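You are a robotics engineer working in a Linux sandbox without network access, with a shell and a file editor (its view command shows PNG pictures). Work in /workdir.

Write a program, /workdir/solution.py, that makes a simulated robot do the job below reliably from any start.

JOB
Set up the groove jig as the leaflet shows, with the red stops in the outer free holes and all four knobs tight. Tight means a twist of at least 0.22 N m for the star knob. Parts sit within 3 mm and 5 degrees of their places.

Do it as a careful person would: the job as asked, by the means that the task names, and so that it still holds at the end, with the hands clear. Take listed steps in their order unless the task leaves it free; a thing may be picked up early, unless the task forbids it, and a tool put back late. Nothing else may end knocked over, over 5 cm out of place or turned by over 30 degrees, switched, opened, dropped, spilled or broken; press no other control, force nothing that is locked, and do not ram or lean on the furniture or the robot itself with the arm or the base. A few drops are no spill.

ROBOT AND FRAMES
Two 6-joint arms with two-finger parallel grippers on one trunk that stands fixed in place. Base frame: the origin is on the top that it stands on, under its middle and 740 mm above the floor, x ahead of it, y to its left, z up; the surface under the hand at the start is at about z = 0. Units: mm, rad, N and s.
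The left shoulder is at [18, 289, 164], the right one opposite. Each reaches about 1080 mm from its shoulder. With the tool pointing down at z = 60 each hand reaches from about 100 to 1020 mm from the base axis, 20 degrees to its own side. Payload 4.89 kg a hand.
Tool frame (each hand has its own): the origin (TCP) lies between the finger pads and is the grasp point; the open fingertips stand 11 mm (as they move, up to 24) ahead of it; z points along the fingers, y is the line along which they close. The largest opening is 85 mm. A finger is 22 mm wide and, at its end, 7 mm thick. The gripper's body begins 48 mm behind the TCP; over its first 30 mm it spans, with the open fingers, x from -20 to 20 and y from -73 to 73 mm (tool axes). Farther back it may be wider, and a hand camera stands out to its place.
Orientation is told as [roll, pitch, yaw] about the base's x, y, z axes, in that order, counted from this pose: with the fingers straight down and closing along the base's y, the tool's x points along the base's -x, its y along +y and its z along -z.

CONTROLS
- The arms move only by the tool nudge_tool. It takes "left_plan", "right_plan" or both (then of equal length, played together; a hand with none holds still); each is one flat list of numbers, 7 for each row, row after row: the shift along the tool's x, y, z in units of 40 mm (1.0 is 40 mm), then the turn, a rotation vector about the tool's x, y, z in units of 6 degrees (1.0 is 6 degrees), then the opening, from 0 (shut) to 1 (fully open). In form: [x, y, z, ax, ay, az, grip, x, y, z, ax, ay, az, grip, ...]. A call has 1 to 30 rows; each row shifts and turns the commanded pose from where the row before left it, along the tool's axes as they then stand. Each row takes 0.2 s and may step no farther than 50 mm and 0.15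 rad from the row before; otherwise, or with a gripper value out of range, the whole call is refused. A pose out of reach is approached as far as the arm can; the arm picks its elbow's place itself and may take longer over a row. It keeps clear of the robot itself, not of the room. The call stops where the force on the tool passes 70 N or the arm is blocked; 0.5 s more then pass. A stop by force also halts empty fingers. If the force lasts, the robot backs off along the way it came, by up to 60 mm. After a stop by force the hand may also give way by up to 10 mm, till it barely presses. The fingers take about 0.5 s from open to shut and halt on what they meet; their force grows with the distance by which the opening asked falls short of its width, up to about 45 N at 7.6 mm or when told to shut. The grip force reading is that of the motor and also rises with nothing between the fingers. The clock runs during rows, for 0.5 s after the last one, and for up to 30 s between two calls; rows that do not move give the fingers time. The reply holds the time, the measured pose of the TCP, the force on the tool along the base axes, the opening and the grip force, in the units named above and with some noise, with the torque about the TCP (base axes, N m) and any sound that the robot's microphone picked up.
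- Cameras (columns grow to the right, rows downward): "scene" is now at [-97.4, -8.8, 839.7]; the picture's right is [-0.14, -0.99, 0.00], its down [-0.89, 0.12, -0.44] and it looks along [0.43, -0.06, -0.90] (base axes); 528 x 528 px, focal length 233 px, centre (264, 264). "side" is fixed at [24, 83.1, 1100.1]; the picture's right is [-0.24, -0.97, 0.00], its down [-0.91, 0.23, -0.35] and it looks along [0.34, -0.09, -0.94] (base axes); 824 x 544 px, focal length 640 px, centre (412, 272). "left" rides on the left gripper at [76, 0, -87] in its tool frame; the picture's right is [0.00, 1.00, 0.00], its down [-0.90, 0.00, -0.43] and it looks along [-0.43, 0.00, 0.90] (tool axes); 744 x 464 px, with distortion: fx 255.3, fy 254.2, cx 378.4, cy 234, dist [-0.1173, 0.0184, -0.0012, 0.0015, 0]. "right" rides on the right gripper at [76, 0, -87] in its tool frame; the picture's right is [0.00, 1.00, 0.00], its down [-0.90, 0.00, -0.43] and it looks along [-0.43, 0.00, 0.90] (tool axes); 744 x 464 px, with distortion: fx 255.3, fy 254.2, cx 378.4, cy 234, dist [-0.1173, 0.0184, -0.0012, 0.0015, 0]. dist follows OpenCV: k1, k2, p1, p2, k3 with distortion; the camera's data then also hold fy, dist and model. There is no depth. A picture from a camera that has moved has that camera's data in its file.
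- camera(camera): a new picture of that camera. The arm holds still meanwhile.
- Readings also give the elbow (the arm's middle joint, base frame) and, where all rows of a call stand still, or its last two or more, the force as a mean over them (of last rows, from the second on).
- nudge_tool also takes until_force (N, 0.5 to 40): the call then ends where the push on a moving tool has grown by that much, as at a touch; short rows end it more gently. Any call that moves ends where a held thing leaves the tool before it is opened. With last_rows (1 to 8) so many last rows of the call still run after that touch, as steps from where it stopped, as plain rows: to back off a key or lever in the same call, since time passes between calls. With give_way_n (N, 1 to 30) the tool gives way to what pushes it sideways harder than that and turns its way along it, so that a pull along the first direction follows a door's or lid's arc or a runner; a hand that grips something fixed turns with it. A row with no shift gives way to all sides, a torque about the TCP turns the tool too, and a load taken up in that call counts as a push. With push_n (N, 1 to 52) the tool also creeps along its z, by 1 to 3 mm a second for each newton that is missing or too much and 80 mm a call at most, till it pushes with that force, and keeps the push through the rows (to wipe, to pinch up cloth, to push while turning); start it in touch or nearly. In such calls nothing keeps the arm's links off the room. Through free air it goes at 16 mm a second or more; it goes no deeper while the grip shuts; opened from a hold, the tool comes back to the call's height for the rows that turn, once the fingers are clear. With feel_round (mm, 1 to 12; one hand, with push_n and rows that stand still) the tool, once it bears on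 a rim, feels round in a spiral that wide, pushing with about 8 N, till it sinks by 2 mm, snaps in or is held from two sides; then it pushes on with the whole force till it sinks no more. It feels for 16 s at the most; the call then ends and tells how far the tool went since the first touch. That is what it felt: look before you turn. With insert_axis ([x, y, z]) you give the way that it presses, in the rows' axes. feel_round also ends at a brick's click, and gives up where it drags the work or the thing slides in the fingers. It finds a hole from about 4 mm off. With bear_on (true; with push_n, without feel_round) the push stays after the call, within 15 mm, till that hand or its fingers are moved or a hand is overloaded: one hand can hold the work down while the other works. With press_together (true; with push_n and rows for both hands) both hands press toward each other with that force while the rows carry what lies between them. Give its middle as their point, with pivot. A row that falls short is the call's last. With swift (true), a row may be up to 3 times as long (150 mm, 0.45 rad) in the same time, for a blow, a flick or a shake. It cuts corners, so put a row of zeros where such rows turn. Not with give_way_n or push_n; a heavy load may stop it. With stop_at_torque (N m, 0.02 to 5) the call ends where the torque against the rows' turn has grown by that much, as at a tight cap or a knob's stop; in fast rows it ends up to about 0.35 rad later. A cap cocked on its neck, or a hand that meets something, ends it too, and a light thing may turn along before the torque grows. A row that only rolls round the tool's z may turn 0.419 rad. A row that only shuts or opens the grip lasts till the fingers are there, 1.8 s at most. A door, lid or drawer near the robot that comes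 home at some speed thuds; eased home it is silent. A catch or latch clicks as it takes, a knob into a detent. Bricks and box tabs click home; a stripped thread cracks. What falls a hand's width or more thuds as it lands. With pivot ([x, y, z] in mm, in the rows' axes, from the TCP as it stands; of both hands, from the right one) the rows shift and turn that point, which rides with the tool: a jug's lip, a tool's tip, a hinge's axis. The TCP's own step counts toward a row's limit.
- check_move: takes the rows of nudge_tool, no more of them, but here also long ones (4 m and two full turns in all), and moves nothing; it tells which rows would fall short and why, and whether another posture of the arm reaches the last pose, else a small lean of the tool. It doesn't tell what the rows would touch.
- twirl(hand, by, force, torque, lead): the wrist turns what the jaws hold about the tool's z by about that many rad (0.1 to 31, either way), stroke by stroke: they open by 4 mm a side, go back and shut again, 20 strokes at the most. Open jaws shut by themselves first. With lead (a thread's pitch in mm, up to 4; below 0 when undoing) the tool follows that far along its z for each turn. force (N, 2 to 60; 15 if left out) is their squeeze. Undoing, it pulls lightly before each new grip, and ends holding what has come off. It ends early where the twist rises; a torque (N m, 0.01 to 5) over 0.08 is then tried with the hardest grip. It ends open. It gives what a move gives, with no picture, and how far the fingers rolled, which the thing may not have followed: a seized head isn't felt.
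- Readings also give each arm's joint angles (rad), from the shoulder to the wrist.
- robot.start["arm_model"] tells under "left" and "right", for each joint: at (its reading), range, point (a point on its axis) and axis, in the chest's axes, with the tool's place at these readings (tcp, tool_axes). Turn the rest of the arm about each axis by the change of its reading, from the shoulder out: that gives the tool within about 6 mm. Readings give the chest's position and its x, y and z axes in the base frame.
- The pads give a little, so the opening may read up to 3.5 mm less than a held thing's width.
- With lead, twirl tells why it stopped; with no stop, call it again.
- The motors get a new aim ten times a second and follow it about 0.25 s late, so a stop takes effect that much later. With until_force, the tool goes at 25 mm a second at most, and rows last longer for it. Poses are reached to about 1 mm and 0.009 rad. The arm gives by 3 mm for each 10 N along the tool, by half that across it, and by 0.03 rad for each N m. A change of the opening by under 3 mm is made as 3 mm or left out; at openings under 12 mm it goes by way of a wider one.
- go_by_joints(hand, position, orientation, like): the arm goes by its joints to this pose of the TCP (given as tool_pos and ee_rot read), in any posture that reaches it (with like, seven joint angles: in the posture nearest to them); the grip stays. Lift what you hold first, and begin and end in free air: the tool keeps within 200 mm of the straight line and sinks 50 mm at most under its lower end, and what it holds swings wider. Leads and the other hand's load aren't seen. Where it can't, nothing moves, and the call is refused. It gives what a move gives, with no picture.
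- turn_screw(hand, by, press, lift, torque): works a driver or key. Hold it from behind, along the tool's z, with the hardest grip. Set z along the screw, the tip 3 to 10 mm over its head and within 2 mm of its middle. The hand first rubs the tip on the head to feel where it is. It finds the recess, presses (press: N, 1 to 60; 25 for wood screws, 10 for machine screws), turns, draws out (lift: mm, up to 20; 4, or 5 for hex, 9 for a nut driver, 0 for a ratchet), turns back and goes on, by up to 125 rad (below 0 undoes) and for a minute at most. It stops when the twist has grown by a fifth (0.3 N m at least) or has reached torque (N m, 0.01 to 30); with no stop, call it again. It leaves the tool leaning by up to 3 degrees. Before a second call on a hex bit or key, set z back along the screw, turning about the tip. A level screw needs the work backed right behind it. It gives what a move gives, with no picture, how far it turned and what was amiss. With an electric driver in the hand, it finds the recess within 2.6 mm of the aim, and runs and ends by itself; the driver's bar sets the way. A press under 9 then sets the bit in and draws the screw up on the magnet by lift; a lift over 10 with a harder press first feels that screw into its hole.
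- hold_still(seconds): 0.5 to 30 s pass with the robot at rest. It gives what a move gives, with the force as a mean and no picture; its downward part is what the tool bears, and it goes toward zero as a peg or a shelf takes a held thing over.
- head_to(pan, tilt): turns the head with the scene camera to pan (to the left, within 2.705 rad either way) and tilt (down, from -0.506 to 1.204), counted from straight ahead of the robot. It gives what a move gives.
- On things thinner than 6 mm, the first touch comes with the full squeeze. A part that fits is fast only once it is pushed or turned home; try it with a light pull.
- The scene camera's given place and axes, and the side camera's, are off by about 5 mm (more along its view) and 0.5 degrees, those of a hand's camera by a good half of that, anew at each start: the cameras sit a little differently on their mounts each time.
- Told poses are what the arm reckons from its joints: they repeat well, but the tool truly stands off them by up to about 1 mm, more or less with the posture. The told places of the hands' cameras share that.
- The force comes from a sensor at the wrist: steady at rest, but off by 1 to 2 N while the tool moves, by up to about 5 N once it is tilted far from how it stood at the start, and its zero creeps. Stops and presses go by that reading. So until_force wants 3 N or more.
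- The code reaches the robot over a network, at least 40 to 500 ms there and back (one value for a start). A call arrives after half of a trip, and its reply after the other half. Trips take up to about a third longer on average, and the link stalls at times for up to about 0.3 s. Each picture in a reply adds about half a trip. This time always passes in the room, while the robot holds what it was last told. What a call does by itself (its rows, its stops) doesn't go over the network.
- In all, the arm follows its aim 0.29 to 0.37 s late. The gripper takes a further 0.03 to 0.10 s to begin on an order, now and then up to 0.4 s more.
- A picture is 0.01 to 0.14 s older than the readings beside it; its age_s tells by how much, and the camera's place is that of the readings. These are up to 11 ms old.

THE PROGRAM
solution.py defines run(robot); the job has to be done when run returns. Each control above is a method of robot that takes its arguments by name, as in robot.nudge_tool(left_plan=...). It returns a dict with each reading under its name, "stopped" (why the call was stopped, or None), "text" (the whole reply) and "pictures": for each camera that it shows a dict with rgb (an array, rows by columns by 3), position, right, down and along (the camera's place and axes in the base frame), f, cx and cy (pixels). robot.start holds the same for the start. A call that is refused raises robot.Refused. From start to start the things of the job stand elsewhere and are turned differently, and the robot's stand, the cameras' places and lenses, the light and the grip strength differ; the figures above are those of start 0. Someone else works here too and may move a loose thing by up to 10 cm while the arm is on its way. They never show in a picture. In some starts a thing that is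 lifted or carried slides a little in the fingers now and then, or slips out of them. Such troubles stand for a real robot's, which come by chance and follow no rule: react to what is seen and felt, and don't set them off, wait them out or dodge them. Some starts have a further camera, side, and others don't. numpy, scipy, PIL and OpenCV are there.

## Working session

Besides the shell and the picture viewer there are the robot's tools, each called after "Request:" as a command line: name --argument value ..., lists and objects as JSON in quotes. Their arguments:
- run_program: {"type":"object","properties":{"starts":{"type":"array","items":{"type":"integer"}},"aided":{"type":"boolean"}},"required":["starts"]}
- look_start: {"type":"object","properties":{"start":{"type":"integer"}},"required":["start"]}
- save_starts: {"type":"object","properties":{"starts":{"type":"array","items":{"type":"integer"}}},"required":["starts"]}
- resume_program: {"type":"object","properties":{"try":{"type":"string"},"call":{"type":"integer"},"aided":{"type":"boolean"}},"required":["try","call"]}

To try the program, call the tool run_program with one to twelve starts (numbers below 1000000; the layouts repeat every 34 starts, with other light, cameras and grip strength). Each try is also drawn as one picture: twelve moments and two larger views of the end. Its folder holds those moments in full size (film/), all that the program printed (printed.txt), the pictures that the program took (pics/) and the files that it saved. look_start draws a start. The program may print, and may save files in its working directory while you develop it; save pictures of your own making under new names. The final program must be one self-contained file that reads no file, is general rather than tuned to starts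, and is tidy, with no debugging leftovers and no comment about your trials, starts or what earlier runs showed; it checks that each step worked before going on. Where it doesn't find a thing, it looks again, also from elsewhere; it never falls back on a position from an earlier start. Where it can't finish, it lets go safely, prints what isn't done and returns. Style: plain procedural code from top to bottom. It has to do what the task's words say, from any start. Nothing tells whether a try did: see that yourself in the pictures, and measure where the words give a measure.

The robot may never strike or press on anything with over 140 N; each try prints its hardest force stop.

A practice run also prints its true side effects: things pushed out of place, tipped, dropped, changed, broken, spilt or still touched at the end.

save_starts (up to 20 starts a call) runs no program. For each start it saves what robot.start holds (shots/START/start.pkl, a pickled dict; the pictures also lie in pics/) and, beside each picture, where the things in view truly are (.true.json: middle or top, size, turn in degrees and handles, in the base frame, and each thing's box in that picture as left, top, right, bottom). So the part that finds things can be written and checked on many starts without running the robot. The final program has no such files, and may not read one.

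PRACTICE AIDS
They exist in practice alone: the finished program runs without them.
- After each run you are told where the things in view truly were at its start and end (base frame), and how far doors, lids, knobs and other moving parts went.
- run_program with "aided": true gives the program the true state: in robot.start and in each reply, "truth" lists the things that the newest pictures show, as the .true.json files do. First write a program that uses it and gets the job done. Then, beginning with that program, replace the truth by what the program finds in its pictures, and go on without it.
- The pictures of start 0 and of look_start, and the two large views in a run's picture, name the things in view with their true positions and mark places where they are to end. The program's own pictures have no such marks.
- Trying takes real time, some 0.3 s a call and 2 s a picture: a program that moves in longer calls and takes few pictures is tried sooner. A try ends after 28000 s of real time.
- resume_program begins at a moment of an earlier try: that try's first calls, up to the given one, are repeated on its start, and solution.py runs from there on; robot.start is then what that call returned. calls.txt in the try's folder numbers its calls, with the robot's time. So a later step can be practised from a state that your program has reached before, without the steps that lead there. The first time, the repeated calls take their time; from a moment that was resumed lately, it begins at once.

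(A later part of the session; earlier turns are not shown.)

```bash
cd /workdir && cat src/f_find.py src/g_survey.py
```

```text
# ---------------------------------------------------------------- finding things

def ramp(value, low, high):
    return np.clip((value - low) / (high - low), 0, 1)


def likeness(view, kind):
    """Per pixel: how much it looks like the kind, how much its hue alone does, and its tone."""
    colour = view.log - view.bench
    light, red, blue = colour[..., 1], colour[..., 0] - colour[..., 1], colour[..., 2] - colour[..., 1]
    if kind in ("front", "leaflet", "knob"):
        hue = ramp(np.abs(red - blue), 0.42, 0.3) * ramp(np.abs(red + 0.8 * blue), 0.16, 0.09)
        tone = -light if kind == "knob" else light
        return np.dstack([hue * ramp(tone - 0.2 * (kind == "knob"), -0.1, 0.2), hue, tone])
    if kind == "plate":
        hue = ramp(red + 0.8 * blue, 0.04, 0.1) * ramp(red, 0.65, 0.5) * ramp(light, 0.1, -0.2)
    elif kind == "batten":
        hue = ramp(red - blue, 0.24, 0.36) * ramp(blue, -0.7, -0.55) * ramp(red + blue, 0.13, 0.05)
    elif kind == "rail":
        hue = ramp(blue - red, 0.3, 0.7)
    elif kind == "stop":
        hue = ramp(red + 0.5 * blue, 0.35, 0.55)
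    else:
        hue = ramp(-blue - red, 0.2, 0.45)
    return np.dstack([hue, hue, 0 * hue])


def probes(kind):
    """Points round the part at its top and bottom: a little inside it, and a little outside."""
    length, width, height = SIZE[kind]
    if kind in ("pin", "knob"):
        rims = [circle(radius, 12) for radius in ((4, 13) if kind == "pin" else (9, 21))]
    else:
        share = np.array([(x, y) for x in np.linspace(-1, 1, 8) for y in (-1, 1)]
                         + [(x, y) for x in (-1, 1) for y in np.linspace(-1, 1, 4)])
        outward = np.where(np.arange(24)[:, None] < 16, (0, 1), (1, 0)) * np.sign(share)
        inner = share * (length / 2 - 4, width / 2 - 4)
        rims = [inner, inner + 9 * outward]
    low = PIN_SHAFT if kind == "pin" else 0
    inset = min(3, height / 2)
    levels = ((low + inset, height - inset), (low - 3, height + 3))
    return np.array([[np.c_[rim, np.full(len(rim), z)] for z in pair] for rim, pair in zip(rims, levels)])


def screened(view, screens):
    """The view with these boxes blocking it as well."""
    camera = camera_pose(view)
    depth = box_depth(camera[:3, 3], view.rays @ camera[:3, :3].T, screens).reshape(view.depth.shape)
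    return SimpleNamespace(**{**vars(view), "depth": np.minimum(view.depth, depth + 3)})


def colour_match(views, images, kind, poses):
    """For each pose: the evidence that the part is there, and how well what is seen of it agrees."""
    points = probes(kind)
    world = apply(poses, points.reshape(-1, 3))
    agreed, total = 0.0, 0.0
    for view, image in zip(views, images):
        spots = project(view, world)
        seen = in_sight(view, spots).reshape(len(poses), 4, -1).all(1)
        values = sample(image, spots).reshape(len(poses), *points.shape[:3], 3)
        inner, outer = values[:, 0].mean(1), values[:, 1]
        differs = np.maximum(1 - outer[..., 1], ramp(inner[:, None, :, 2] - outer[..., 2], 0.08, 0.28)).max(1)
        weight = np.minimum(330 / spots[:, 0, 2], 1.3) ** 2
        agreed = agreed + weight * (seen * inner[..., 0] * differs).mean(1)
        total = total + weight * seen.mean(1)
    return agreed - 0.4 * total, agreed / (total + 0.1)


def changes(values):
    """Poses from rows of three shifts and a rotation vector."""
    poses = np.tile(np.eye(4), (len(values), 1, 1))
    poses[:, :3, :3], poses[:, :3, 3] = Rotation.from_rotvec(values[:, 3:]).as_matrix(), values[:, :3]
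    return poses


def improve(views, images, kind, poses, vary, keep=60):
    """Keep the poses that match best and try small changes to them. Returns them, the best first."""
    scores = colour_match(views, images, kind, poses)[0]
    for scale in (1.0, 1.0, 0.6, 0.4, 0.25, 0.15):
        best = np.argsort(-scores)[:keep]
        trials = vary(np.repeat(poses[best], 8, 0), scale)
        poses = np.concatenate([poses[best], trials])
        scores = np.r_[scores[best], colour_match(views, images, kind, trials)[0]]
    return poses[np.argsort(-scores)[:keep]]


def moved_about(kind, poses, values):
    """The poses shifted and turned about the part's middle, by values in the base's axes."""
    centres = middle(kind, poses)
    steps = changes(values)
    steps[:, :3, 3] += centres - (steps[:, :3, :3] @ centres[..., None])[..., 0]
    return steps @ poses


def varied(kind, lift=0.0):
    """A way to vary poses on the bench at random; with lift also in height and tilt."""
    length = max(SIZE[kind])

    def vary(poses, scale):
        spread = np.array([5, 5, lift, lift / length, lift / length, 20 / length])
        values = state.random.normal(size=(len(poses), 6)) * spread * scale
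        values[:, :2] += poses[:, :2, 0] * state.random.normal(0, scale * length / 15, (len(poses), 1))
        return moved_about(kind, poses, values)
    return vary


def resting_poses(kind):
    """The ways in which the part can lie on a level top at z = 0, the usual one first."""
    length, width, height = SIZE[kind]
    if kind == "pin":
        return [np.eye(4), shift(z=width / 2) @ turn(y=np.pi / 2)]
    poses = [np.eye(4), shift(z=width / 2) @ turn(x=np.pi / 2), shift(z=height) @ turn(x=np.pi)]
    if kind == "stop":
        return poses + [shift(z=PEG_LENGTH)]
    return poses if kind == "knob" else poses[:2] if kind == "batten" else poses[:1]


def support_height(points):
    """Height of the bench, the plate, the holder or a fitted part under each point."""
    height = np.zeros(points.shape[:-1])
    for pose, half in support_boxes():
        over = (np.abs(apply(inverse(pose), points))[..., :2] < half[:2]).all(-1)
        height = np.where(over, np.maximum(height, pose[2, 3] + half[2]), height)
    return height


def on_bench(points):
    local = apply(inverse(state.plate), points)
    return ((local[..., :2] > (BENCH_FRONT, SIDE_WALL)) & (local[..., :2] < (BACK_WALL, BENCH_LEFT))).all(-1)


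def seed_poses(views, images, kind, near, reach, count=2400):
    """Random resting poses that put the part on pixels which look like it."""
    poses = []
    for view, image in zip(views, images):
        camera = camera_pose(view)
        rays = view.rays @ camera[:3, :3].T
        rays = rays / np.maximum(-rays[:, 2:], 0.1)
        points = camera[:3, 3] + rays * (camera[2, 3] - 20)
        like = image[2::4, 2::4, 0]
        chance = (np.maximum(like - cv2.blur(like, (15, 15)), 0) ** 2).ravel() * (
            (view.depth.ravel() > np.linalg.norm(points - camera[:3, 3], axis=1) - 60) & (rays[:, 2] < -0.99)
            & (np.linalg.norm(points[:, :2] - near[:2], axis=1) < reach) & on_bench(points))
        if chance.sum() < 0.1:
            continue
        picks = state.random.choice(len(rays), count // len(views), p=chance / chance.sum())
        rests = np.array(resting_poses(kind))
        rests = rests[state.random.integers(-len(rests), len(rests), len(picks)).clip(0)]
        values = np.zeros((len(picks), 6))
        values[:, 5] = state.random.uniform(-np.pi, np.pi, len(picks))
        rests = changes(values) @ rests
        spot = np.zeros((len(picks), 1, 3)) + (0, 0, 44 if kind == "pin" else SIZE[kind][2] / 2)
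        spot[:, 0, 0] = state.random.uniform(-0.35, 0.35, len(picks)) * SIZE[kind][0] * (kind in HOLES)
        spot = apply(rests, spot)[:, 0]
        floor = support_height(camera[:3, 3] + rays[picks] * (camera[2, 3] - spot[:, 2:] - state.random.uniform(
            0, 45, (len(picks), 1))))
        rests[:, :3, 3] += camera[:3, 3] + rays[picks] * (camera[2, 3] - spot[:, 2] - floor)[:, None] - spot
        poses.append(rests)
    return np.concatenate(poses) if poses else None


def fit_pose(views, kind, pose, spread, reaches=(6, 4, 2.5, 2.5), screens=()):
    """Fit the part's edges, moving it in the base's axes. Returns the pose, share and count."""
    def place(values, _=None):
        return moved_about(kind, pose[None], values[None])[0]

    values, share, count = fit_edges(views, kind, place, np.maximum(spread, 1e-6), reaches, screens)
    return place(values), share, count


def look_alikes(kind, pose):
    """Poses that its colour alone can't tell from this one."""
    def about(centre, turns):
        return [pose @ shift(z=centre) @ spin @ shift(z=-centre) for spin in turns]

    if kind == "stop":
        return about(SIZE[kind][2] / 2, [turn(x=k * np.pi / 2) for k in range(4)])
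    if kind == "knob":
        return about(12, [turn(x=over) @ turn(z=k * np.pi / 12) for over in (0, np.pi) for k in range(4)])
    if kind == "pin" and abs(pose[2, 2]) < 0.7:
        head = shift(*apply(pose, (0, 0, 43)))
        return [head @ turn(z=end + aside) @ inverse(head) @ pose
                for end in (0, np.pi) for aside in np.linspace(-0.3, 0.3, 5)]
    return [pose]


def screens_for(thing=None):
    """The boxes that may hide a part, or would be mistaken for it."""
    return room_boxes() + [part_box("plate", state.plate), part_box("holder", holder_pose())] + [
        thing_box(known.kind, known.pose) for known in state.loose + state.fitted if known is not thing]


def rested(kind, pose):
    """The pose laid flat on what is under it, where it nearly lies so; else None."""
    centre = middle(kind, pose)
    for rest in resting_poses(kind):
        for spin in ([0] if kind in HOLES else np.arange(24) * np.pi / 12):
            for flip in (0, np.pi):
                guess = rest @ turn(z=spin + flip)
                between = pose[:3, :3] @ guess[:3, :3].T
                flat = turn(z=yaw_of(between)) @ guess
                flat = shift(*(centre - middle(kind, flat))[:2], support_height(centre)) @ flat
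                if between[2, 2] > np.cos(0.06 if kind in HOLES else 0.14) and distance(flat, pose) < 4.5:
                    return flat
    return None


def settle(views, kind, pose, screens):
    """Fit a part that lies about there. Returns its pose, its edge share and count."""
    length = max(SIZE[kind])
    free = (4, 4, 4, 0.03, 0.03, 12 / length) if kind in HOLES else (4, 4, 1, 0.03, 0.03, 0.2)
    fits = [fit_pose(views, kind, guess, free, screens=screens) for guess in look_alikes(kind, pose)]
    loose = max(fits, key=lambda fit: fit[1])
    flat = rested(kind, loose[0])
    if flat is None:
        return loose
    flat = fit_pose(views, kind, flat, (2, 2, 0.3, 0, 0, 5 / length), (3, 2.5), screens)
    return flat if flat[1] > loose[1] - 0.12 else loose


def detect(views, kind, near=np.zeros(3), reach=2000.0, thing=None):
    """The best find of a part of this kind, leaving out those that are known (but for thing)."""
    screens = screens_for(thing)
    twins = [thing_box(kind, known.pose, 5) for known in state.loose + state.fitted
             if known.kind == kind and known is not thing]
    blocked = [screened(view, screens + twins) for view in views]
    images = [likeness(view, kind) for view in views]
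    best = None
    for attempt in range(4):
        poses = seed_poses(blocked, images, kind, near, reach)
        if poses is None:
            break
        poses = improve(blocked, images, kind, poses, varied(kind, lift=3.0 * (attempt % 2) * (len(views) > 1)))
        evidence, agreement = colour_match(blocked, images, kind, poses[:1])
        if evidence[0] < 0.1 or agreement[0] < 0.55:
            continue
        pose, share, count = settle(views, kind, poses[0], screens)
        agreement = colour_match(blocked, images, kind, pose[None])[1][0]
        if count >= 20 and agreement > 0.55 and share > (LEAST_SHARE[kind] if best is None else best.share):
            best = Thing(kind, pose, share)
            if share > 0.78:
                break
    return best


def missing(kind):
    known = state.loose + state.fitted + [held for held in state.held.values() if held]
    return NEEDED[kind] - sum(thing.kind == kind for thing in known)


def refresh(views):
    """Forget the loose parts that are no longer where they were, and add those newly seen."""
    for thing in list(state.loose):
        blocked = [screened(view, screens_for(thing)) for view in views]
        images = [likeness(view, thing.kind) for view in views]
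        evidence, agreement = colour_match(blocked, images, thing.kind, thing.pose[None])
        if evidence[0] < -0.05 and agreement[0] < 0.25:
            state.loose.remove(thing)
    for kind in NEEDED:
        while missing(kind) > 0 and (thing := detect(views, kind)):
            state.loose.append(thing)


# ---------------------------------------------------------------- getting to know the bench

def search_round(views, kind, pose, spread, screens=()):
    """Find a big thing that stands somewhere round that pose. Returns its pose and edge share."""
    views = [screened(view, screens) for view in views]
    images = [likeness(view, kind) for view in views]
    values = state.random.uniform(-1, 1, (2000, 6)) * (spread[0], spread[1], 0, 0, 0, spread[2])
    poses = moved_about(kind, np.tile(pose, (len(values), 1, 1)), values)
    best = improve(views, images, kind, poses, varied(kind))[0]
    pose, share, count = fit_pose(views, kind, best, (5, 5, 3, 0.005, 0.005, 0.02), (8, 6, 4, 2.5), screens)
    level = inverse(flat_pose(0, 0, 0, yaw_of(best))) @ best
    level[:3, 3] = 0, 0, best[2, 3]
    return flat_pose(*pose[:2, 3], 0, yaw_of(pose)) @ level, share * (count > 30)


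def locate_jig(views):
    """Find the base plate, and the leaflet behind it."""
    plate, share = search_round(views, "plate", shift(370, 0), (160, 260, 0.3))
    if share < 0.5:
        return False
    (x0, z0), (x1, z1) = LEAFLET_PROFILE[:2]
    panel = shift((x0 + x1) / 2, 0, z1 / 2) @ turn(z=-np.pi / 2) @ turn(x=np.arctan2(z1 - z0, x1 - x0))
    leaflet, share = search_round(views, "leaflet", plate @ shift(*LEAFLET_AT) @ panel, (70, 90, 0.2))
    if share < 0.3:
        return False
    state.plate, state.leaflet = plate, leaflet @ inverse(panel)
    return True


def calibrate(hand, views):
    """Work out how the hand's camera truly sits, and where this arm finds the plate."""
    def place(values, view):
        return camera_pose(view) @ inverse(nudged(np.eye(4), values)) @ inverse(camera_pose(view)) @ (
            state.plate @ flat_pose(values[6], values[7], 0, values[8]))

    start, best = state.mount[hand], (0.0, None, None)
    for attempt in range(12):
        state.mount[hand] = nudged(start, state.random.normal(size=6) * (2, 2, 4, 0, 0, 0) * (attempt > 0))
        values, share, _ = fit_edges(views, "plate", place, (3, 3, 5, 0.01, 0.01, 0.01, 5, 5, 0.01),
                                     (12, 10, 6, 4, 2.5, 2.5), leaflet_boxes())
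        if share > best[0]:
            best = share, nudged(state.mount[hand], values), state.plate @ flat_pose(values[6], values[7], 0, values[8])
        if share > 0.85:
            break
    if best[0] < 0.6:
        state.mount[hand] = start
        return False
    _, state.mount[hand], state.plate = best
    return True


def find_jig():
    """Look for the plate and the leaflet, from one place after another."""
    for hand in HANDS:
        move_straight(hand, shift(z=max(0, 345 - state.aim[hand][2, 3])) @ state.aim[hand])
    for hand, x, y, height in (("left", 370, 20, 470), ("right", 370, -20, 470), ("left", 330, 120, 520),
                               ("right", 330, -120, 520)):
        view = look_at(hand, (x, y, 0), height)
        if view and locate_jig([view]):
            return view
    raise Failure("the base plate and the leaflet were not found")


def calibration_views(hand):
    """Pictures of the plate with the hand turned and leaned in several ways."""
    views = []
    for x, z, roll, lean in ((-20, 120, -1.6, 0), (-60, 170, 0, 0.4), (0, 120, 0, -0.35), (-20, 120, 1.6, 0),
                             (-30, 150, 2.6, 0)):
        place = apply(state.plate, (x, 0, z))
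        forward = wrist_axes(hand, place, -UP)[0]
        if travel(hand, tool_pose(place, roll + np.arctan2(forward[1], forward[0]) if roll else 0, lean)):
            views.append(take_view(hand))
    return views


def survey_spots(hand):
    x, y = state.plate[:2, 3]
    if hand == "left":
        return [(x + 90, y + 400), (220, y + 380)]
    return [(200, -130), (230, -400), (x + 80, y - 460), (x + 220, y - 380)]


def survey():
    """Find the jig, calibrate both hand cameras on it and look the bench over."""
    views = [find_jig()]
    for hand in HANDS:
        if not any(calibrate(hand, calibration_views(hand)) for _ in range(2)):
            raise Failure(f"the {hand} camera could not be calibrated on the base plate")
        views += [view for spot in survey_spots(hand) if (view := look_at(hand, (*spot, 0), 330))]
    plate = state.plate
    locate_jig(views)
    state.plate = plate
    refresh(views)
```

```bash
cd /workdir && cat src/h_grasp.py src/j_job.py
```

```text
# ---------------------------------------------------------------- choosing a grasp

def make_grasps(kind):
    """Ways to hold a part: tool poses in its frame, the width between the pads, and a cost."""
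    length, width, height = SIZE[kind]
    leans, depths = np.radians(np.arange(-60, 61, 10)), (12, 9, 7, 5, 3, 1, -1, -3)
    if kind in HOLES:
        sides = range(4) if kind in ("batten", "stop") else (0,)
        offsets = (0, 14, -14, 27, -27, 45, -45, 62, -62)
        frames = [(shift(offset, 0, height / 2) @ turn(x=side * np.pi / 2) @ turn(z=flip), (width, height)[side % 2],
                   abs(offset * np.cos(flip) + 27 * (kind == "front")) / 60)
                  for side, flip, offset in product(sides, (0, np.pi), offsets)
                  if not (kind == "stop" and side % 2 and abs(offset) > 30)]
    elif kind == "pin":
        leans = np.radians(np.arange(-150, 151, 10))
        frames = [(shift(z=43) @ turn(z=k * np.pi / 8), width, 0) for k in range(16)]
    else:
        leans = np.radians(np.arange(-180, 180, 10))
        frames = [(shift(z=18) @ turn(z=k * np.pi / 12), length if k % 4 else width, 0.8 * (k % 4 > 0))
                  for k in range(24)]
    holds = np.array([tool_pose((0, 0, 0), 0, lean) @ shift(z=depth) for lean, depth in product(leans, depths)])
    shallow = np.tile((12 - np.array(depths)) / 20, len(leans))
    return SimpleNamespace(
        poses=np.concatenate([frame @ holds @ shift(z=-fingertip(across)) for frame, across, _ in frames]),
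        widths=np.repeat([across for _, across, _ in frames], len(holds)),
        costs=np.concatenate([cost + shallow for _, _, cost in frames]))


def tilt(poses):
    return np.arccos(np.clip(-poses[..., 2, 2], -1, 1))


def finger_clearance(kind, pose, tools, widths):
    """How far the fingertips' corners stay above the underside of the part's body."""
    centre, half = thing_box(kind, pose)
    lowest = centre[2, 3] - np.abs(centre[2, :3]) @ half if kind != "pin" or pose[2, 2] < 0.7 else pose[2, 3] + PIN_SHAFT
    if kind in HOLES:
        along = dot(tools[:, :3, 3] - centre[:3, 3], centre[:3, 0])
        lowest = lowest + abs(centre[2, 0]) * half[0] + along * centre[2, 0]
    tips = tools[:, 2, 3] + tools[:, 2, 2] * fingertip(widths)
    return tips - 11 * np.abs(tools[:, 2, 0]) - (widths / 2 + 12) * np.abs(tools[:, 2, 1]) - lowest


def lean_costs(kind, pose, grasps, widths):
    """What it costs to have the part at that pose in these grasps: the tool should point well down."""
    tools = pose @ grasps
    usable = (finger_clearance(kind, pose, tools, widths) > 1.4) & (tilt(tools) < 1.1)
    return np.where(usable, 2 * tilt(tools) ** 2, np.inf)


def hand_room(tools, width, gap, boxes, part=()):
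    """The room that the hand has on its way down to these poses, with its fingers open by gap a side."""
    spheres = gripper_spheres(width + 2 * gap)
    return np.min([tool_room(shift(z=3.5) @ tools, gripper_spheres(width), boxes)] + [
        tool_room(shift(z=height) @ tools, spheres, [*boxes, *part]) for height in (3.5, 16, 30)], 0)


def tightness(room):
    return np.where(room < 1.2, np.inf, np.maximum(4.5 - room, 0) / 3)


def reach_costs(hand, tools, rise, least_slack=0.0):
    """What it costs the arm to go down to these poses from that far above, and its slack there."""
    gap, slack = np.min([arm_room(hand, shift(z=height) @ tools, rest_poses(other(hand))) for height in (0, rise)], 0)
    return tightness(gap - 4) + np.where(slack < least_slack, np.inf, np.maximum(12 - slack, 0) / 20), slack


def placing_costs(hand, kind, tools, width, skip=None):
    room = hand_room(tools, width, RELEASE_GAP, room_boxes() + bench_boxes(skip))
    costs = tightness(room) + 0.06 * wrist_roll(hand, tools) ** 2
    if (usable := np.isfinite(costs)).any():
        costs[usable] += reach_costs(hand, tools[usable], HOVER[kind] + 10)[0]
    return costs


def plan_pick(hand, thing, goals=None, extra=0.0):
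    """The best grasp with which the hand can pick the thing up and set it down at one of the goals."""
    kind, grasps = thing.kind, state.grasps[thing.kind]
    tools = thing.pose @ grasps.poses
    costs = (grasps.costs + extra + lean_costs(kind, thing.pose, grasps.poses, grasps.widths)
             + 0.04 * wrist_roll(hand, tools) ** 2 + max(SIDE[hand] * thing.pose[1, 3], 0) / 300)
    for failed_hand, failed, penalty in state.failed:
        if failed_hand == hand:
            costs += penalty * np.exp(-((tools - failed)[:, :3] ** 2 @ (3, 3, 3, 1 / 900)).sum(1))
    if goals is not None:
        leaning = np.array([lean_costs(kind, goal, grasps.poses, grasps.widths) for goal in goals])
        costs += leaning.min(0)
    order = np.flatnonzero(np.isfinite(costs))
    if len(order):
        gap, slack = arm_room(hand, tools[order])
        order = order[(gap > 5) & (slack > -15)]
    order = order[np.argsort(costs[order])]
    boxes, part = room_boxes() + bench_boxes(thing), [part_box(kind, thing.pose)] * (kind in HOLES)
    best, checks = None, 0
    while len(order) and checks < 30 and (best is None or costs[order[0]] < best.cost - 0.1):
        width = grasps.widths[order[0]]
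        batch = order[grasps.widths[order] == width][:50]
        order = order[~np.isin(order, batch)]
        options = [tightness(hand_room(tools[batch], width, gap, boxes, part)) + cost for gap, cost in PICK_GAPS]
        reaching, slack = reach_costs(hand, tools[batch], PICK_RISE, -15)
        total = costs[batch] + np.min(options, 0) + reaching
        if goals is not None and (usable := np.isfinite(total)).any():
            placed = (goals[:, None] @ grasps.poses[batch[usable]]).reshape(-1, 4, 4)
            placing, lean = placing_costs(hand, kind, placed, width, thing), leaning[:, batch[usable]]
            total[usable] += (placing.reshape(lean.shape) + lean).min(0) - lean.min(0)
        for index in np.argsort(total):
            if total[index] >= (best.cost if best else np.inf) or checks >= 30:
                break
            if slack[index] > 18 or abs(tools[batch[index], 1, 3] - state.shoulder[hand][1]) > 400 or (
                    can_reach(hand, tools[batch[index]])):
                best = SimpleNamespace(hand=hand, thing=thing, grasp=grasps.poses[batch[index]], width=width,
                                       gap=PICK_GAPS[np.argmin(options, 0)[index]][0], cost=total[index])
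            else:
                checks += 1
                state.failed.append((hand, tools[batch[index]], 0.15))
    return best


def alike(kind, pose):
    """The pose, and those in which the part does just as well."""
    count = 2 if kind in HOLES else 12
    return np.array([pose @ turn(z=2 * np.pi * k / count) for k in range(count)])


def best_pick(thing, goals=None, extra=0.0, hands=HANDS):
    picks = [pick for hand in hands if (pick := plan_pick(hand, thing, goals, extra))]
    return min(picks, key=lambda pick: pick.cost, default=None)


def fitting_costs(kind):
    """What rules a grasp out for fitting the part: a knob is held from straight above, by its flats."""
    grasps = state.grasps[kind]
    return np.where((kind == "knob") & ((tilt(grasps.poses) > 0.05) | (grasps.widths > SIZE[kind][1])), np.inf, 0)


def jig_zone():
    """The space that the jig takes up as it grows."""
    return box(state.plate, (-100, -180, 0), (100, 180, 120))


def free_rests(thing):
    """Poses in which the part could lie on the bench with room all round it, the handiest first."""
    kind, count = thing.kind, 1500
    rests = np.array(resting_poses(kind)[::-1 if kind == "pin" else 1])
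    choice = state.random.integers(len(rests), size=count)
    values = state.random.uniform((170, -600, 0, 0, 0, -np.pi), (650, 600, 0, 0, 0, np.pi), (count, 6))
    poses = changes(values) @ rests[choice]
    centres = middle(kind, poses)
    taken = room_boxes() + bench_boxes(thing)[1:] + [jig_zone(), box(state.leaflet, (-110, -230, 0), (300, 230, 100))]
    room = tool_room(poses, part_spheres(kind) + (0, 0, 0, 15), taken)
    reach = np.min([np.linalg.norm((centres - state.shoulder[hand])[:, :2], axis=1) for hand in HANDS], 0)
    costs = np.linalg.norm(centres - middle(kind, thing.pose), axis=1) + 8 * (30 - room) + 150 * choice
    usable = (room > 0) & (reach > 280) & on_bench(centres - (60, 0, 0)) & on_bench(centres + (0, 60, 0))
    return poses[usable][np.argsort(costs[usable])]


def plan_relay(thing, goals=None):
    """A pick and a free place on the bench to set the part down, from which it can be taken to a goal.

    A knob that lies on its head may also be set on its side, as the first half of turning it over.
    """
    hands = [hand for hand in HANDS if plan_pick(hand, thing)]
    pose, kind = thing.pose, thing.kind
    for rest in free_rests(thing)[:40 * bool(hands)]:
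        thing.pose = rest
        halfway = kind == "knob" and pose[2, 2] < -0.7 and abs(rest[2, 2]) < 0.1
        onward = goals is None or (halfway or best_pick(thing, goals, fitting_costs(kind)))
        thing.pose = pose
        if onward and (pick := best_pick(thing, alike(kind, rest), hands=hands)):
            return pick, rest
    return None


def meeting_poses(giver, given, taken):
    """Poses in mid-air for a part that one hand holds by the given grasp and the other one takes."""
    count, taker = 4000, other(giver)
    poses = np.tile(np.eye(4), (count, 1, 1))
    poses[:, :3, :3] = Rotation.from_quat(state.random.normal(size=(count, 4))).as_matrix()
    poses[:, :3, 3] = state.random.uniform((260, -200, 190), (440, 200, 380), (count, 3))
    costs = np.zeros(count)
    for hand, grasp in ((giver, given), (taker, taken), (taker, taken @ shift(z=-PICK_RISE))):
        tools = poses @ grasp
        clear = at_ease(hand, tools) & (tool_room(tools, gripper_spheres(40), room_boxes() + bench_boxes()) > 25)
        costs += np.where(clear, tilt(tools) ** 2 + 0.1 * wrist_roll(hand, tools) ** 2, np.inf)
    return [poses[index] for index in np.argsort(costs)[:12] if np.isfinite(costs[index])
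            and arms_gaps(taker, poses[index][None] @ taken, poses[index][None] @ given).min() > -25]


def plan_handover(thing, goals):
    """A pick for one hand, the grasp with which the other takes the part to a goal, and where they meet."""
    kind, grasps = thing.kind, state.grasps[thing.kind]
    guards = apply(grasps.poses, TOOL_GUARD[:, :3])
    lengthwise = guards[:, 3, 0] / 55
    costs = grasps.costs + fitting_costs(kind) + lean_costs(kind, goals[0], grasps.poses, grasps.widths)
    plans = []
    for giver, end in product(HANDS, (-1, 1)):
        order = np.argsort(costs - end * lengthwise)[:60]
        placed = (goals[:, None] @ grasps.poses[order]).reshape(-1, 4, 4)
        placing = placing_costs(other(giver), kind, placed, grasps.widths[order[0]], thing).reshape(len(goals), -1).min(0)
        take = order[np.argmin((costs - end * lengthwise)[order] + placing)]
        gaps = (point_gaps(guards, guards[take]) - TOOL_GUARD[:, 3] - TOOL_GUARD[:, 3:]).min((1, 2))
        pick = plan_pick(giver, thing, extra=np.maximum(15 - gaps, 0) / 10)
        if pick and np.isfinite(placing.min()):
            plans.append((pick, SimpleNamespace(hand=other(giver), grasp=grasps.poses[take], width=grasps.widths[take])))
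    for pick, take in sorted(plans, key=lambda plan: plan[0].cost):
        if meetings := meeting_poses(pick.hand, pick.grasp, take.grasp):
            return pick, take, meetings
    return None


# ---------------------------------------------------------------- the job

def job_steps():
    """The leaflet's steps in their order: each part's kind and its place on the plate."""
    plate, batten, front, rail = (SIZE[kind][2] for kind in ("plate", "batten", "front", "rail"))
    across = np.pi / 2
    return ([("batten", flat_pose(0, y, plate, 0)) for y in (150, -150)]
            + [("front", flat_pose(0, 0, plate, across))]
            + [("pin", flat_pose(x, y, plate + front - PIN_SHAFT, 0)) for x, y in PIN_HOLES]
            + [("rail", flat_pose(x, 0, plate + batten, across)) for x in (PEG_PITCH, -PEG_PITCH)]
            + [("knob", flat_pose(x, y, plate + batten + rail, 0)) for x, y in STUDS]
            + [("stop", flat_pose(0, y, plate + batten + rail, 0)) for y in (92, -92)])


def search(kind):
    """Look from one place after another until a loose part of this kind shows."""
    x, y = state.plate[:2, 3]
    spots = [state.search_at[:2], (x, y), *survey_spots("right"), *survey_spots("left"),
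             *product((x + 210, x, 130), np.arange(y - 520, y + 600, 210))]
    views = []
    for height, spot in product((300, 220), spots):
        for hand in sorted(HANDS, key=lambda hand: SIDE[hand] * spot[1]):
            if view := look_at(hand, (*spot, 0), height):
                views.append(view)
                refresh(views[-3:])
                break
        if any(thing.kind == kind for thing in state.loose):
            return
    raise Failure(f"no {kind} was found")


def relay(plan):
    pick, rest = plan
    pick_up(pick)
    put_aside(pick.hand, alike(pick.thing.kind, rest))


def clear_jig(kind):
    """Move loose parts of other kinds off the jig."""
    for thing in list(state.loose):
        spheres = part_spheres(thing.kind)
        on_jig = box_gap([jig_zone()], apply(thing.pose, spheres[:, :3]), spheres[:, 3]) < 0
        if on_jig and thing.kind != kind and thing in state.loose and (plan := plan_relay(thing)):
            relay(plan)


def fetch(kind, goals):
    """Get a part of this kind into a hand so that it can be fitted at one of the goals. Returns that hand."""
    for _ in range(3):
        if not any(thing.kind == kind for thing in state.loose):
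            search(kind)
        things = [thing for thing in state.loose if thing.kind == kind]
        picks = [pick for thing in things if (pick := best_pick(thing, goals, fitting_costs(kind)))]
        if picks:
            pick = min(picks, key=lambda pick: pick.cost)
            pick_up(pick)
            return pick.hand
        thing = things[state.random.integers(len(things))]
        if plan := plan_relay(thing, goals):
            relay(plan)
        elif plan := plan_handover(thing, goals):
            pick, take, meetings = plan
            pick_up(pick)
            hand_over(pick.hand, take, meetings)
            return take.hand
        else:
            state.loose.remove(thing)
            state.search_at = middle(kind, thing.pose)
    raise Setback(f"no way was found to take hold of a {kind}")


def do_step(kind, place):
    for _ in range(10):
        try:
            clear_jig(kind)
            insert(fetch(kind, alike(kind, state.plate @ place)), place)
            return
        except Setback as setback:
            print(f"Trying again: {setback}.")
            empty_hands()
    raise Failure(f"the {kind} could not be fitted")


def begin(robot):
    state.robot, state.reply = robot, robot.start
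    state.shoulder = {hand: np.array([60.0, -420 * SIDE[hand], 164]) for hand in HANDS}
    state.aim = {hand: measured_pose(hand) for hand in HANDS}
    state.grip = {hand: measured_opening(hand) for hand in HANDS}
    state.held = {hand: None for hand in HANDS}
    state.mount = {hand: np.eye(4) for hand in HANDS}
    state.plate, state.leaflet, state.search_at = None, None, np.array([300.0, 0, 0])
    state.loose, state.fitted, state.failed = [], [], []
    state.shapes, state.grasps = make_shapes(), {kind: make_grasps(kind) for kind in NEEDED}
    state.random = np.random.default_rng(0)


def withdraw():
    """Take both hands away from the jig."""
    for hand in HANDS:
        any(travel(hand, pose) for pose in rest_poses(hand))


def run(robot):
    begin(robot)
    steps = job_steps()
    try:
        survey()
        for kind, place in steps:
            do_step(kind, place)
        print("The jig is set up, with all four knobs tight.")
    except (Failure, robot.Refused) as failure:
        empty_hands()
        left = ", ".join(kind for kind, _ in steps[len(state.fitted):])
        print(f"Stopped: {failure}. Not fitted: {left}.")
    withdraw()
```

```bash
cd /workdir && cat src/i_handle.py; cat dv.py mv.py hl.py
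```

```text
# ---------------------------------------------------------------- picking up and setting down

def relocate(thing, view):
    """Find a loose part again in a new picture. Returns whether it is still thereabouts."""
    kind, screens = thing.kind, screens_for(thing)
    pose, share, count = settle([view], kind, thing.pose, screens)
    agreement = colour_match([screened(view, screens)], [likeness(view, kind)], kind, pose[None])[1][0]
    found = Thing(kind, pose, share) if count >= 20 and agreement > 0.55 else None
    if found is None or share < 0.7:
        afresh = detect([view], kind, middle(kind, thing.pose), 220, thing)
        found = afresh if afresh and (found is None or afresh.share > share + 0.03) else found
    if found is None or found.share < LEAST_SHARE[kind]:
        state.loose.remove(thing)
        return False
    thing.pose, thing.share = found.pose, found.share
    return True


def nearest_alike(kind, pose, wanted):
    """The same part, named so that its frame is closest to the wanted one."""
    count = {"pin": 360, "knob": 6}.get(kind, 2)
    spins = np.zeros((count, 6))
    spins[:, 5] = np.arange(count) * 2 * np.pi / count
    poses = pose @ changes(spins)
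    return poses[np.einsum("ij,nij->n", wanted[:3, :3], poses[:, :3, :3]).argmax()]


def holds(hand):
    width = state.held[hand].width
    return width - 5 < measured_opening(hand) < width + 4


def check_hold(hand):
    if not holds(hand):
        raise Setback(f"the {state.held[hand].kind} slipped out of the {hand} hand")


def wrench(hand):
    return np.r_[state.reply[hand + "_wrist_force"], state.reply[hand + "_wrist_torque"]]


def close_on(hand, thing, tool, width):
    """Move in from near by and shut the fingers on the part. Returns whether it is held."""
    back, opening = state.aim[hand], state.grip[hand]
    stopped = move_straight(hand, tool, step=4, until_force=10)
    if not stopped and width - 5 < set_grip(hand, 0) < width + 4:
        log('  grasp', measured_opening(hand), (measured_pose(hand) - tool)[:3, 3].round(1), state.reply[hand + '_wrist_force'])
        state.held[hand], thing.width = thing, width
        thing.in_hand = inverse(measured_pose(hand)) @ thing.pose
        thing.in_hand[1, 3] -= middle(thing.kind, thing.in_hand)[1]
        return True
    log('  NO GRASP', stopped, measured_opening(hand), (measured_pose(hand) - tool)[:3, 3].round(1))
    set_grip(hand, opening)
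    move_straight(hand, back, step=10)
    return False


def pick_up(pick):
    """Go to the part, look at it once more, grasp it and lift it."""
    hand, thing, planned = pick.hand, pick.thing, pick.thing.pose
    set_grip(hand, pick.width + 2 * pick.gap)
    if not travel(hand, shift(z=PICK_RISE) @ planned @ pick.grasp):
        state.failed.append((hand, planned @ pick.grasp, 1.5))
        raise Setback(f"the {hand} hand found no way to the {thing.kind}")
    view = take_view(hand)
    state.search_at = middle(thing.kind, planned)
    relocate(thing, view)
    refresh([view])
    thing.pose = nearest_alike(thing.kind, thing.pose, planned)
    tool = thing.pose @ pick.grasp
    log('pick', thing.kind, hand, planned[:3, 3].round(), round(thing.share, 2), (thing.pose - planned)[:3, 3].round(1), round(angle_between(thing.pose, planned), 3), 'tilt', round(float(tilt(tool)), 2), 'cost', round(pick.cost, 2))
    if thing not in state.loose or distance(thing.pose, planned) > 8 or angle_between(thing.pose, planned) > 0.15 or (
            hand_room(tool[None], pick.width, pick.gap, room_boxes() + bench_boxes(thing))[0] < 0):
        raise Setback(f"the {thing.kind} does not lie as it was thought to")
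    move_straight(hand, shift(z=PICK_RISE - 8) @ tool)
    if not close_on(hand, thing, tool, pick.width):
        state.failed.append((hand, tool, 0.7))
        raise Setback(f"the {hand} hand got no grip on the {thing.kind}")
    state.loose.remove(thing)
    move_straight(hand, shift(z=PICK_RISE) @ tool, step=10)
    check_hold(hand)


def measure_held(hand, view):
    """Find how the held part lies in the fingers. Returns the share of its edges that were seen."""
    held = state.held[hand]
    kind = held.kind

    def fit(in_hand):
        def place(values, _=None):
            return view.tool @ nudged(np.eye(4), values) @ in_hand

        spin = 0.03 if kind == "knob" else 0.01
        values, share, count = fit_edges([view], kind, place, (2, 1, 2, 0.01, 0.04, spin), (8, 5, 3, 2.5))
        return share * (count >= 15), nudged(np.eye(4), values) @ in_hand

    def vary(poses, scale):
        values = state.random.normal(size=(len(poses), 6)) * (6, 0, 4, 0, 0.1, 0) * scale
        return view.tool @ changes(values) @ inverse(view.tool) @ poses

    fits = [fit(held.in_hand)]
    if fits[0][0] < 0.75:
        poses = vary(np.tile(view.tool @ held.in_hand, (800, 1, 1)), 2.0)
        poses = improve([view], [likeness(view, kind)], kind, poses, vary)
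        fits += [fit(inverse(view.tool) @ pose) for pose in poses[:40:5]]
    share, in_hand = max(fits, key=lambda found: found[0] + 0.05 * (found is fits[0]))
    d = in_hand @ inverse(held.in_hand); log('  held', round(share, 2), round(fits[0][0], 2), d[:3, 3].round(2), Rotation.from_matrix(d[:3, :3]).as_rotvec().round(3))
    if share > 0.35:
        held.in_hand = in_hand
    return share


def plate_seen(view):
    """Where this picture shows the plate, which takes out the arm's small error in this posture."""
    held = state.held[view.hand]
    screens = leaflet_boxes() + [thing_box(thing.kind, thing.pose, 2) for thing in state.loose + state.fitted]
    if held:
        screens.append(thing_box(held.kind, view.tool @ held.in_hand, 2))
    pose, share, count = fit_pose([view], "plate", state.plate, (0.7, 0.7, 0.4, 0, 0, 0.002), (3, 2.5, 2), screens)
    log('  plate', round(share, 2), count, (pose - state.plate)[:3, 3].round(2), round(1e3 * (yaw_of(pose) - yaw_of(state.plate)), 1))
    return pose if count >= 20 and share > 0.5 else state.plate


def carry_to(hand, places, hover):
    """Carry the held part to above the one of the places that suits the arm best. Returns its index."""
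    held = state.held[hand]
    tools = places @ inverse(held.in_hand)
    costs = (placing_costs(hand, held.kind, tools, measured_opening(hand)) + 2 * tilt(tools) ** 2
             + 0.05 * np.abs(wrist_roll(hand, tools) - wrist_roll(hand, state.aim[hand]))
             + np.linalg.norm(tools[:, :3, 3] - state.aim[hand][:3, 3], axis=1) / 400)
    for index in np.argsort(costs)[:3]:
        for height in (hover + 25, hover + 6):
            arrived = np.isfinite(costs[index]) and travel(hand, shift(z=height) @ tools[index])
            check_hold(hand)
            if arrived:
                return index
    raise Setback(f"the {hand} hand found no way with the {held.kind}")


def let_go(hand):
    set_grip(hand, measured_opening(hand) + 2 * RELEASE_GAP + 2)
    state.held[hand] = None
    move_straight(hand, shift(z=PICK_RISE) @ state.aim[hand], step=12)


def put_down(hand):
    """Lower the held part till it touches, and let it go."""
    held = state.held[hand]
    move_straight(hand, shift(z=-state.aim[hand][2, 3]) @ state.aim[hand], step=2, until_force=5)
    check_hold(hand)
    held.pose = measured_pose(hand) @ held.in_hand
    flat = rested(held.kind, held.pose)
    log('  put down', middle(held.kind, held.pose).round(1), flat is not None)
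    held.pose = held.pose if flat is None else flat
    let_go(hand)
    state.loose.append(held)


def put_aside(hand, rests):
    """Set the held part down on the bench at one of these poses."""
    rest = rests[carry_to(hand, rests, 0)]
    measure_held(hand, take_view(hand))
    move_straight(hand, shift(z=14) @ rest @ inverse(state.held[hand].in_hand), step=5, until_force=8)
    put_down(hand)


def hand_over(giver, take, meetings):
    """Pass the held part to the other hand, which takes it by another grasp."""
    held, taker = state.held[giver], take.hand
    measure_held(giver, take_view(giver))
    set_grip(taker, take.width + 24)
    for meeting in meetings[:4]:
        arrived = travel(giver, meeting @ inverse(held.in_hand))
        check_hold(giver)
        if arrived and travel(taker, meeting @ take.grasp @ shift(z=-PICK_RISE)):
            break
    else:
        raise Setback("the hands found no way to meet")
    measure_held(giver, take_view(giver))
    held.pose = measured_pose(giver) @ held.in_hand
    pose, share, count = fit_pose([take_view(taker)], held.kind, held.pose, (2, 2, 2, 0.02, 0.02, 0.02))
    log('  offered', round(share, 2), count, (pose - held.pose)[:3, 3].round(1), round(angle_between(pose, held.pose), 3))
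    if share > 0.5 and count >= 20:
        held.pose = pose
    width = held.width
    move_straight(taker, held.pose @ take.grasp @ shift(z=8 - PICK_RISE))
    if not close_on(taker, held, held.pose @ take.grasp, take.width):
        raise Setback(f"the {taker} hand could not take the {held.kind} over")
    set_grip(giver, width + 24)
    state.held[giver] = None
    move_straight(giver, state.aim[giver] @ shift(z=-PICK_RISE - 15), step=12)
    check_hold(taker)


def empty_hands():
    """Put down whatever a hand still holds; where it has lost a part, that is the place to look first."""
    for hand in HANDS:
        if not (held := state.held[hand]):
            continue
        try:
            check_hold(hand)
            held.pose = measured_pose(hand) @ held.in_hand
            put_aside(hand, free_rests(held)[:200])
        except Setback:
            if holds(hand):
                put_down(hand)
            else:
                state.held[hand], state.search_at = None, measured_pose(hand)[:3, 3] * (1, 1, 0)
                move_straight(hand, shift(z=max(140 - state.aim[hand][2, 3], 0)) @ state.aim[hand], step=12)


# ---------------------------------------------------------------- fitting a part to the jig

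def front_offset(view, plate, place):
    """How far the drawer front's hole stands aside from the pin's place."""
    front = next(thing for thing in state.fitted if thing.kind == "front")
    screens = screens_for(front) + [thing_box("pin", view.tool @ state.held[view.hand].in_hand, 2)]
    pose, share, count = fit_pose([view], "front", front.pose, (3, 3, 0.3, 0, 0, 0.02), screens=screens)
    if share > 0.6 and count >= 20:
        front.pose = pose
    hole = apply(front.pose, [(x, 0, 0) for x in HOLES["front"]]) - (plate @ place)[:3, 3]
    log('  front', round(share, 2), count, hole[np.linalg.norm(hole, axis=1).argmin()].round(2))
    return hole[np.linalg.norm(hole, axis=1).argmin()] * (1, 1, 0)


def line_up(hand, place):
    """Bring the held part just over its place by sight.

    Returns the tool's pose when the part is seated, and by how much it has to stand aside to enter.
    """
    held = state.held[hand]
    for _ in range(4):
        view = take_view(hand)
        check_hold(hand)
        measure_held(hand, view)
        plate = plate_seen(view)
        tool = plate @ place @ inverse(held.in_hand)
        askew = tilt(tool) > 0.06 or np.linalg.norm(apply(held.in_hand, (0, 0, KNOB_HUB))[:2]) > 2
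        if (held.kind == "knob" and askew) or hand_room(
                tool[None], measured_opening(hand), 0, room_boxes() + bench_boxes())[0] < -1:
            raise Setback(f"the {held.kind} has slid in the fingers")
        aside = front_offset(view, plate, place) if held.kind == "pin" else np.zeros(3)
        hover = shift(*aside + HOVER[held.kind] * UP) @ tool
        move_straight(hand, hover, step=10)
        if distance(view.tool, hover) < 9 and angle_between(view.tool, hover) < 0.02:
            break
    return tool, aside


def lower(hand, pose):
    """Go slowly down to the pose, circling a little if the part catches. Returns whether it is free there."""
    before = wrench(hand)
    circling = [shift(x, y) @ pose for x, y in circle(1.5, 10)]
    for poses in (straight(state.aim[hand], pose, 2.5, 0.01), circling):
        stopped = follow(hand, [*poses, pose, pose, pose], until_force=25)
        push = wrench(hand) - before
        log('  lower', stopped and stopped[:20], (measured_pose(hand) - pose)[:3, 3].round(1), push.round(2))
        if not stopped and push[2] < 3.5 and np.linalg.norm(push[3:5]) < 0.22:
            return True
        if stopped:
            break
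    return False


def push_home(hand, tool, aside):
    """Lower the held part through its entry down to its seat. Returns whether it got there."""
    kind = state.held[hand].kind
    entered = shift(z=ENTRY[kind] - 5.5) @ tool
    if not lower(hand, shift(*aside) @ entered):
        return False
    if kind == "pin":
        move_straight(hand, shift(z=-5) @ entered, step=2.5)
        if not lower(hand, shift(z=4) @ tool):
            return False
    elif kind != "stop":
        move_straight(hand, shift(z=4) @ tool, step=4, until_force=20)
    stopped = move_straight(hand, shift(z=-5) @ tool, step=1.5, until_force=10)
    log('  seat', stopped and stopped[:20], (measured_pose(hand) - tool)[:3, 3].round(1), wrench(hand))
    return measured_pose(hand)[2, 3] - tool[2, 3] < 2


def set_on_stud(hand, tool):
    """Lower the held knob till it meets the thread. Returns whether the stud has gone into its hub."""
    stopped = move_straight(hand, shift(z=1) @ tool, step=1.2, until_force=5)
    log('  stud', stopped and stopped[:20], (measured_pose(hand) - tool)[:3, 3].round(1), wrench(hand))
    return bool(stopped) and measured_pose(hand)[2, 3] - tool[2, 3] < ENTRY["knob"] - 1.5


def twirl(hand, direction):
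    """Turn the knob between the fingers till the wrist feels a reason to stop. Returns that and the turn."""
    rolled = 0.0
    for _ in range(5):
        state.reply = state.robot.twirl(hand=hand, by=31.0 * direction, force=20.0, lead=THREAD_PITCH * direction,
                                        torque=KNOB_TORQUE * (1 if direction > 0 else 2))
        state.aim[hand], state.grip[hand] = measured_pose(hand), measured_opening(hand)
        rolled += abs(state.reply["fingers rolled"])
        log('  twirl', state.reply["stopped"], state.reply["fingers rolled"], state.aim[hand][:3, 3].round(1))
        if state.reply["stopped"]:
            break
    return state.reply["stopped"] or "", rolled


def sits_right(view, thing, place):
    """Whether the picture shows the part in its place; its pose is noted as it is seen."""
    kind, pose = thing.kind, plate_seen(view) @ place
    spread = (0.4, 0.4, 4, 0, 0, 0.2) if kind == "knob" else (2, 2, 1.5, 0.005, 0.005, 0.01)
    fits = [fit_pose([view], kind, pose @ turn(z=k * np.pi / 12), spread, screens=screens_for())
            for k in range(4 if kind == "knob" else 1)]
    thing.pose, share, count = max(fits, key=lambda fit: fit[1])
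    ends = apply(thing.pose, [(x * SIZE[kind][0] / 2 * (kind in HOLES), 0, 0) for x in (-1, 1)])
    miss = np.linalg.norm(ends - apply(pose, [(x * SIZE[kind][0] / 2 * (kind in HOLES), 0, 0) for x in (-1, 1)]), axis=1)
    log('  seated', round(share, 2), count, (thing.pose - pose)[:3, 3].round(2), miss.round(1))
    return share > LEAST_SHARE[kind] and count >= 15 and miss.max() < 2.5


def confirm(hand, thing, place):
    """Check by sight that the part sits in its place, from a second side if need be."""
    state.search_at = (state.plate @ place)[:3, 3]
    if not sits_right(take_view(hand), thing, place):
        view = look_at(hand, state.search_at, 220)
        if view is None or not sits_right(view, thing, place):
            raise Setback(f"the {thing.kind} does not sit in its place")
    state.fitted.append(thing)


def insert(hand, place):
    """Fit the held part at its place on the plate, let it go and check it."""
    held, places = state.held[hand], alike(state.held[hand].kind, place)
    place = places[carry_to(hand, state.plate @ places, HOVER[held.kind])]
    for attempt in range(6):
        tool, aside = line_up(hand, place)
        tool = shift(*state.random.normal(0, 0.7 * (attempt > 1), 2)) @ tool
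        if set_on_stud(hand, tool) if held.kind == "knob" else push_home(hand, tool, aside):
            break
        check_hold(hand)
        move_straight(hand, shift(z=HOVER[held.kind] + tool[2, 3] - state.aim[hand][2, 3]) @ state.aim[hand], step=5)
    else:
        raise Setback(f"the {held.kind} does not go in")
    if held.kind == "knob":
        why, rolled = twirl(hand, 1)
        dev_torque(hand)
    let_go(hand)
    confirm(hand, held, place)
import pickle,glob,json,os,cv2,numpy as np,re
import lib
from lib import *
PL=json.load(open('/workdir/plates.json'))
GR={k:make_grasps(k) for k in NEEDED}
def setup():
    state.shoulder = {h: np.array([60,-420*SIDE[h],164.]) for h in HANDS}
    state.grip = {h: 85. for h in HANDS}; state.held = {h: None for h in HANDS}
    state.mount = {h: np.eye(4) for h in HANDS}
    state.plate = state.leaflet = None; state.loose, state.fitted = [], []
    state.shapes=make_shapes(); state.grasps=GR; state.failed=[]
    state.random = np.random.default_rng(0)
def views(d):
    setup(); out=[]
    for tag,h,pic,rep in pickle.load(open(d+'/data.pkl','rb')):
        state.reply=rep; v=make_view(h,pic); v.tag=tag; v.reply=rep; out.append(v)
    return out
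def sets(): return sorted((os.path.dirname(f) for f in glob.glob('/workdir/runs/*/data.pkl')),key=lambda d:(num(d)%34,num(d)))
def num(d): return int(d.split('start')[-1])
def sheet(ims,cols,name='a',sc=1):
    ims=[cv2.resize(i,None,fx=sc,fy=sc,interpolation=cv2.INTER_AREA if sc<1 else cv2.INTER_CUBIC) if sc!=1 else i for i in ims]
    H=max(i.shape[0] for i in ims);W=max(i.shape[1] for i in ims)
    ims=[cv2.copyMakeBorder(i,0,H-i.shape[0],0,W-i.shape[1],0) for i in ims]
    while len(ims)%cols: ims.append(np.zeros_like(ims[0]))
    cv2.imwrite('/workdir/pics/'+name+'.png',np.vstack([np.hstack(ims[k:k+cols]) for k in range(0,len(ims),cols)]))
def bgr(v): return v.picture['rgb'][:,:,::-1].copy()

def draw(v,kind,pose,im=None,sc=1,col=(0,255,0),screens=()):
    if im is None: im=cv2.resize(bgr(v),None,fx=sc,fy=sc,interpolation=cv2.INTER_CUBIC)
    p,t=seen_edges(v,kind,pose,screens)
    for u,w,_ in project(v,apply(pose,p)):
        cv2.circle(im,(int(((u+.5)*sc-.5)*16),int(((w+.5)*sc-.5)*16)),16,col,-1,cv2.LINE_AA,4)
    return im
def crop(v,kind,pose,sc=3,half=60,draw_it=True):
    im=draw(v,kind,pose,sc=sc) if draw_it else cv2.resize(bgr(v),None,fx=sc,fy=sc,interpolation=cv2.INTER_CUBIC)
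    u,w,_=project(v,middle(kind,pose))
    return cv2.getRectSubPix(im,(2*half*sc,2*half*sc),(float(np.clip(u,0,743))*sc,float(np.clip(w,0,463))*sc))
import tr
KN={'end stop':'stop','index pin':'pin','star knob':'knob','jig batten':'batten','guide rail':'rail','drawer front':'front'}
def truth(n):
    os.chdir('/workdir'); out=[]
    for t in tr.things(n%34):
        if t['name'] in KN:
            k=KN[t['name']]; out.append((k,np.array(t['centre']),t))
    return out
def calibrated(d):
    V=views(d); P=shift(*PL[str(num(d)%34)]); state.plate=P
    lf=[t for t in tr.things(num(d)%34) if t['name']=='leaflet'][0]
    state.leaflet=flat_pose(*lf['centre'][:2],0,np.radians(lf['yaw']+90))
    for h in HANDS:
        vs=[v for v in V if v.hand==h and v.tag=='cal']
        def place(x,v): return v.told@inverse(nudged(np.eye(4),x))@inverse(v.told)@P@flat_pose(x[6],x[7],0,x[8])
        x,sh,n=fit_edges(vs,'plate',place,[3,3,5,.01,.01,.01,1,1,.002],(12,10,6,4,2.5,2.5))
        assert sh>.8
        state.mount[h]=nudged(np.eye(4),x)
    return V
def load2(d):
    setup(); thaw(pickle.load(open(d+'/state.pkl','rb'))); out=[]
    for tag,h,pic,rep in pickle.load(open(d+'/data2.pkl','rb')):
        state.reply=rep; v=make_view(h,pic); v.tag=tag; v.reply=rep; out.append(v)
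    return out
def sets2(run='011'): return sorted(glob.glob('/workdir/runs/%s_start*'%run),key=num)

def thaw(s):
    T=lambda t: Thing(**(t if isinstance(t,dict) else vars(t)))
    vars(state).update(s); state.loose=[T(t) for t in s['loose']]; state.fitted=[T(t) for t in s['fitted']]; state.held={h:t and T(t) for h,t in s['held'].items()}
lib.log=print
_D={}
def at(run,i):
    """view i of a t_dev run, with the state as it was then"""
    d=glob.glob('/workdir/runs/%s'%run)[0]
    if d not in _D: _D[d]=pickle.load(open(d+'/data3.pkl','rb'))
    tag,h,pic,rep,st=_D[d][i]; setup(); thaw(pickle.loads(st)); state.reply=rep
    return make_view(h,pic)
def marked(run,i,sc=1,all=True):
    v=at(run,i); im=cv2.resize(bgr(v),None,fx=sc,fy=sc,interpolation=cv2.INTER_CUBIC)
    for t in (state.loose+state.fitted)*all: draw(v,t.kind,t.pose,im,sc)
    t=state.held[v.hand]
    if t and all: draw(v,t.kind,v.tool@t.in_hand,im,sc,(0,255,255))
    cv2.putText(im,'%s %d'%(run[-3:],i),(5,20),0,.6,(0,255,255),2); return im
import sys
from dv import *
# mv.py cols scale marks run:i ...
sheet([marked('*'.join(a.split(':')[0].split('_')),int(a.split(':')[1]),float(sys.argv[2]),int(sys.argv[3])) for a in sys.argv[4:]],int(sys.argv[1]))
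import sys,re,glob
for f in sorted(glob.glob('runs/%s*/log.txt'%sys.argv[1])):
    out=[];first=False
    for l in open(f):
        if l.startswith('pick'): w=l.split(); out.append('\n' * (len(out)%6==0)+w[1][0]+w[2][0].upper()); first=True
        if l.startswith('  held'):
            n=[float(x) for x in re.findall(r'-?\d+\.\d*',l)]
            if first or max(map(abs,n[2:5]))>1: out[-1]+=' %.1f(%.1f,%.1f,%d)'%(n[0],n[2],n[4],n[6]*1000)
            first=False
        if l.startswith('  lower') and ('stopped' in l): out[-1]+=' X'
        if l.startswith('  STOP'): out[-1:]=[''.join(out[-1:])+' SLIP']
    print(f.split('/')[1],' | '.join(out))
```

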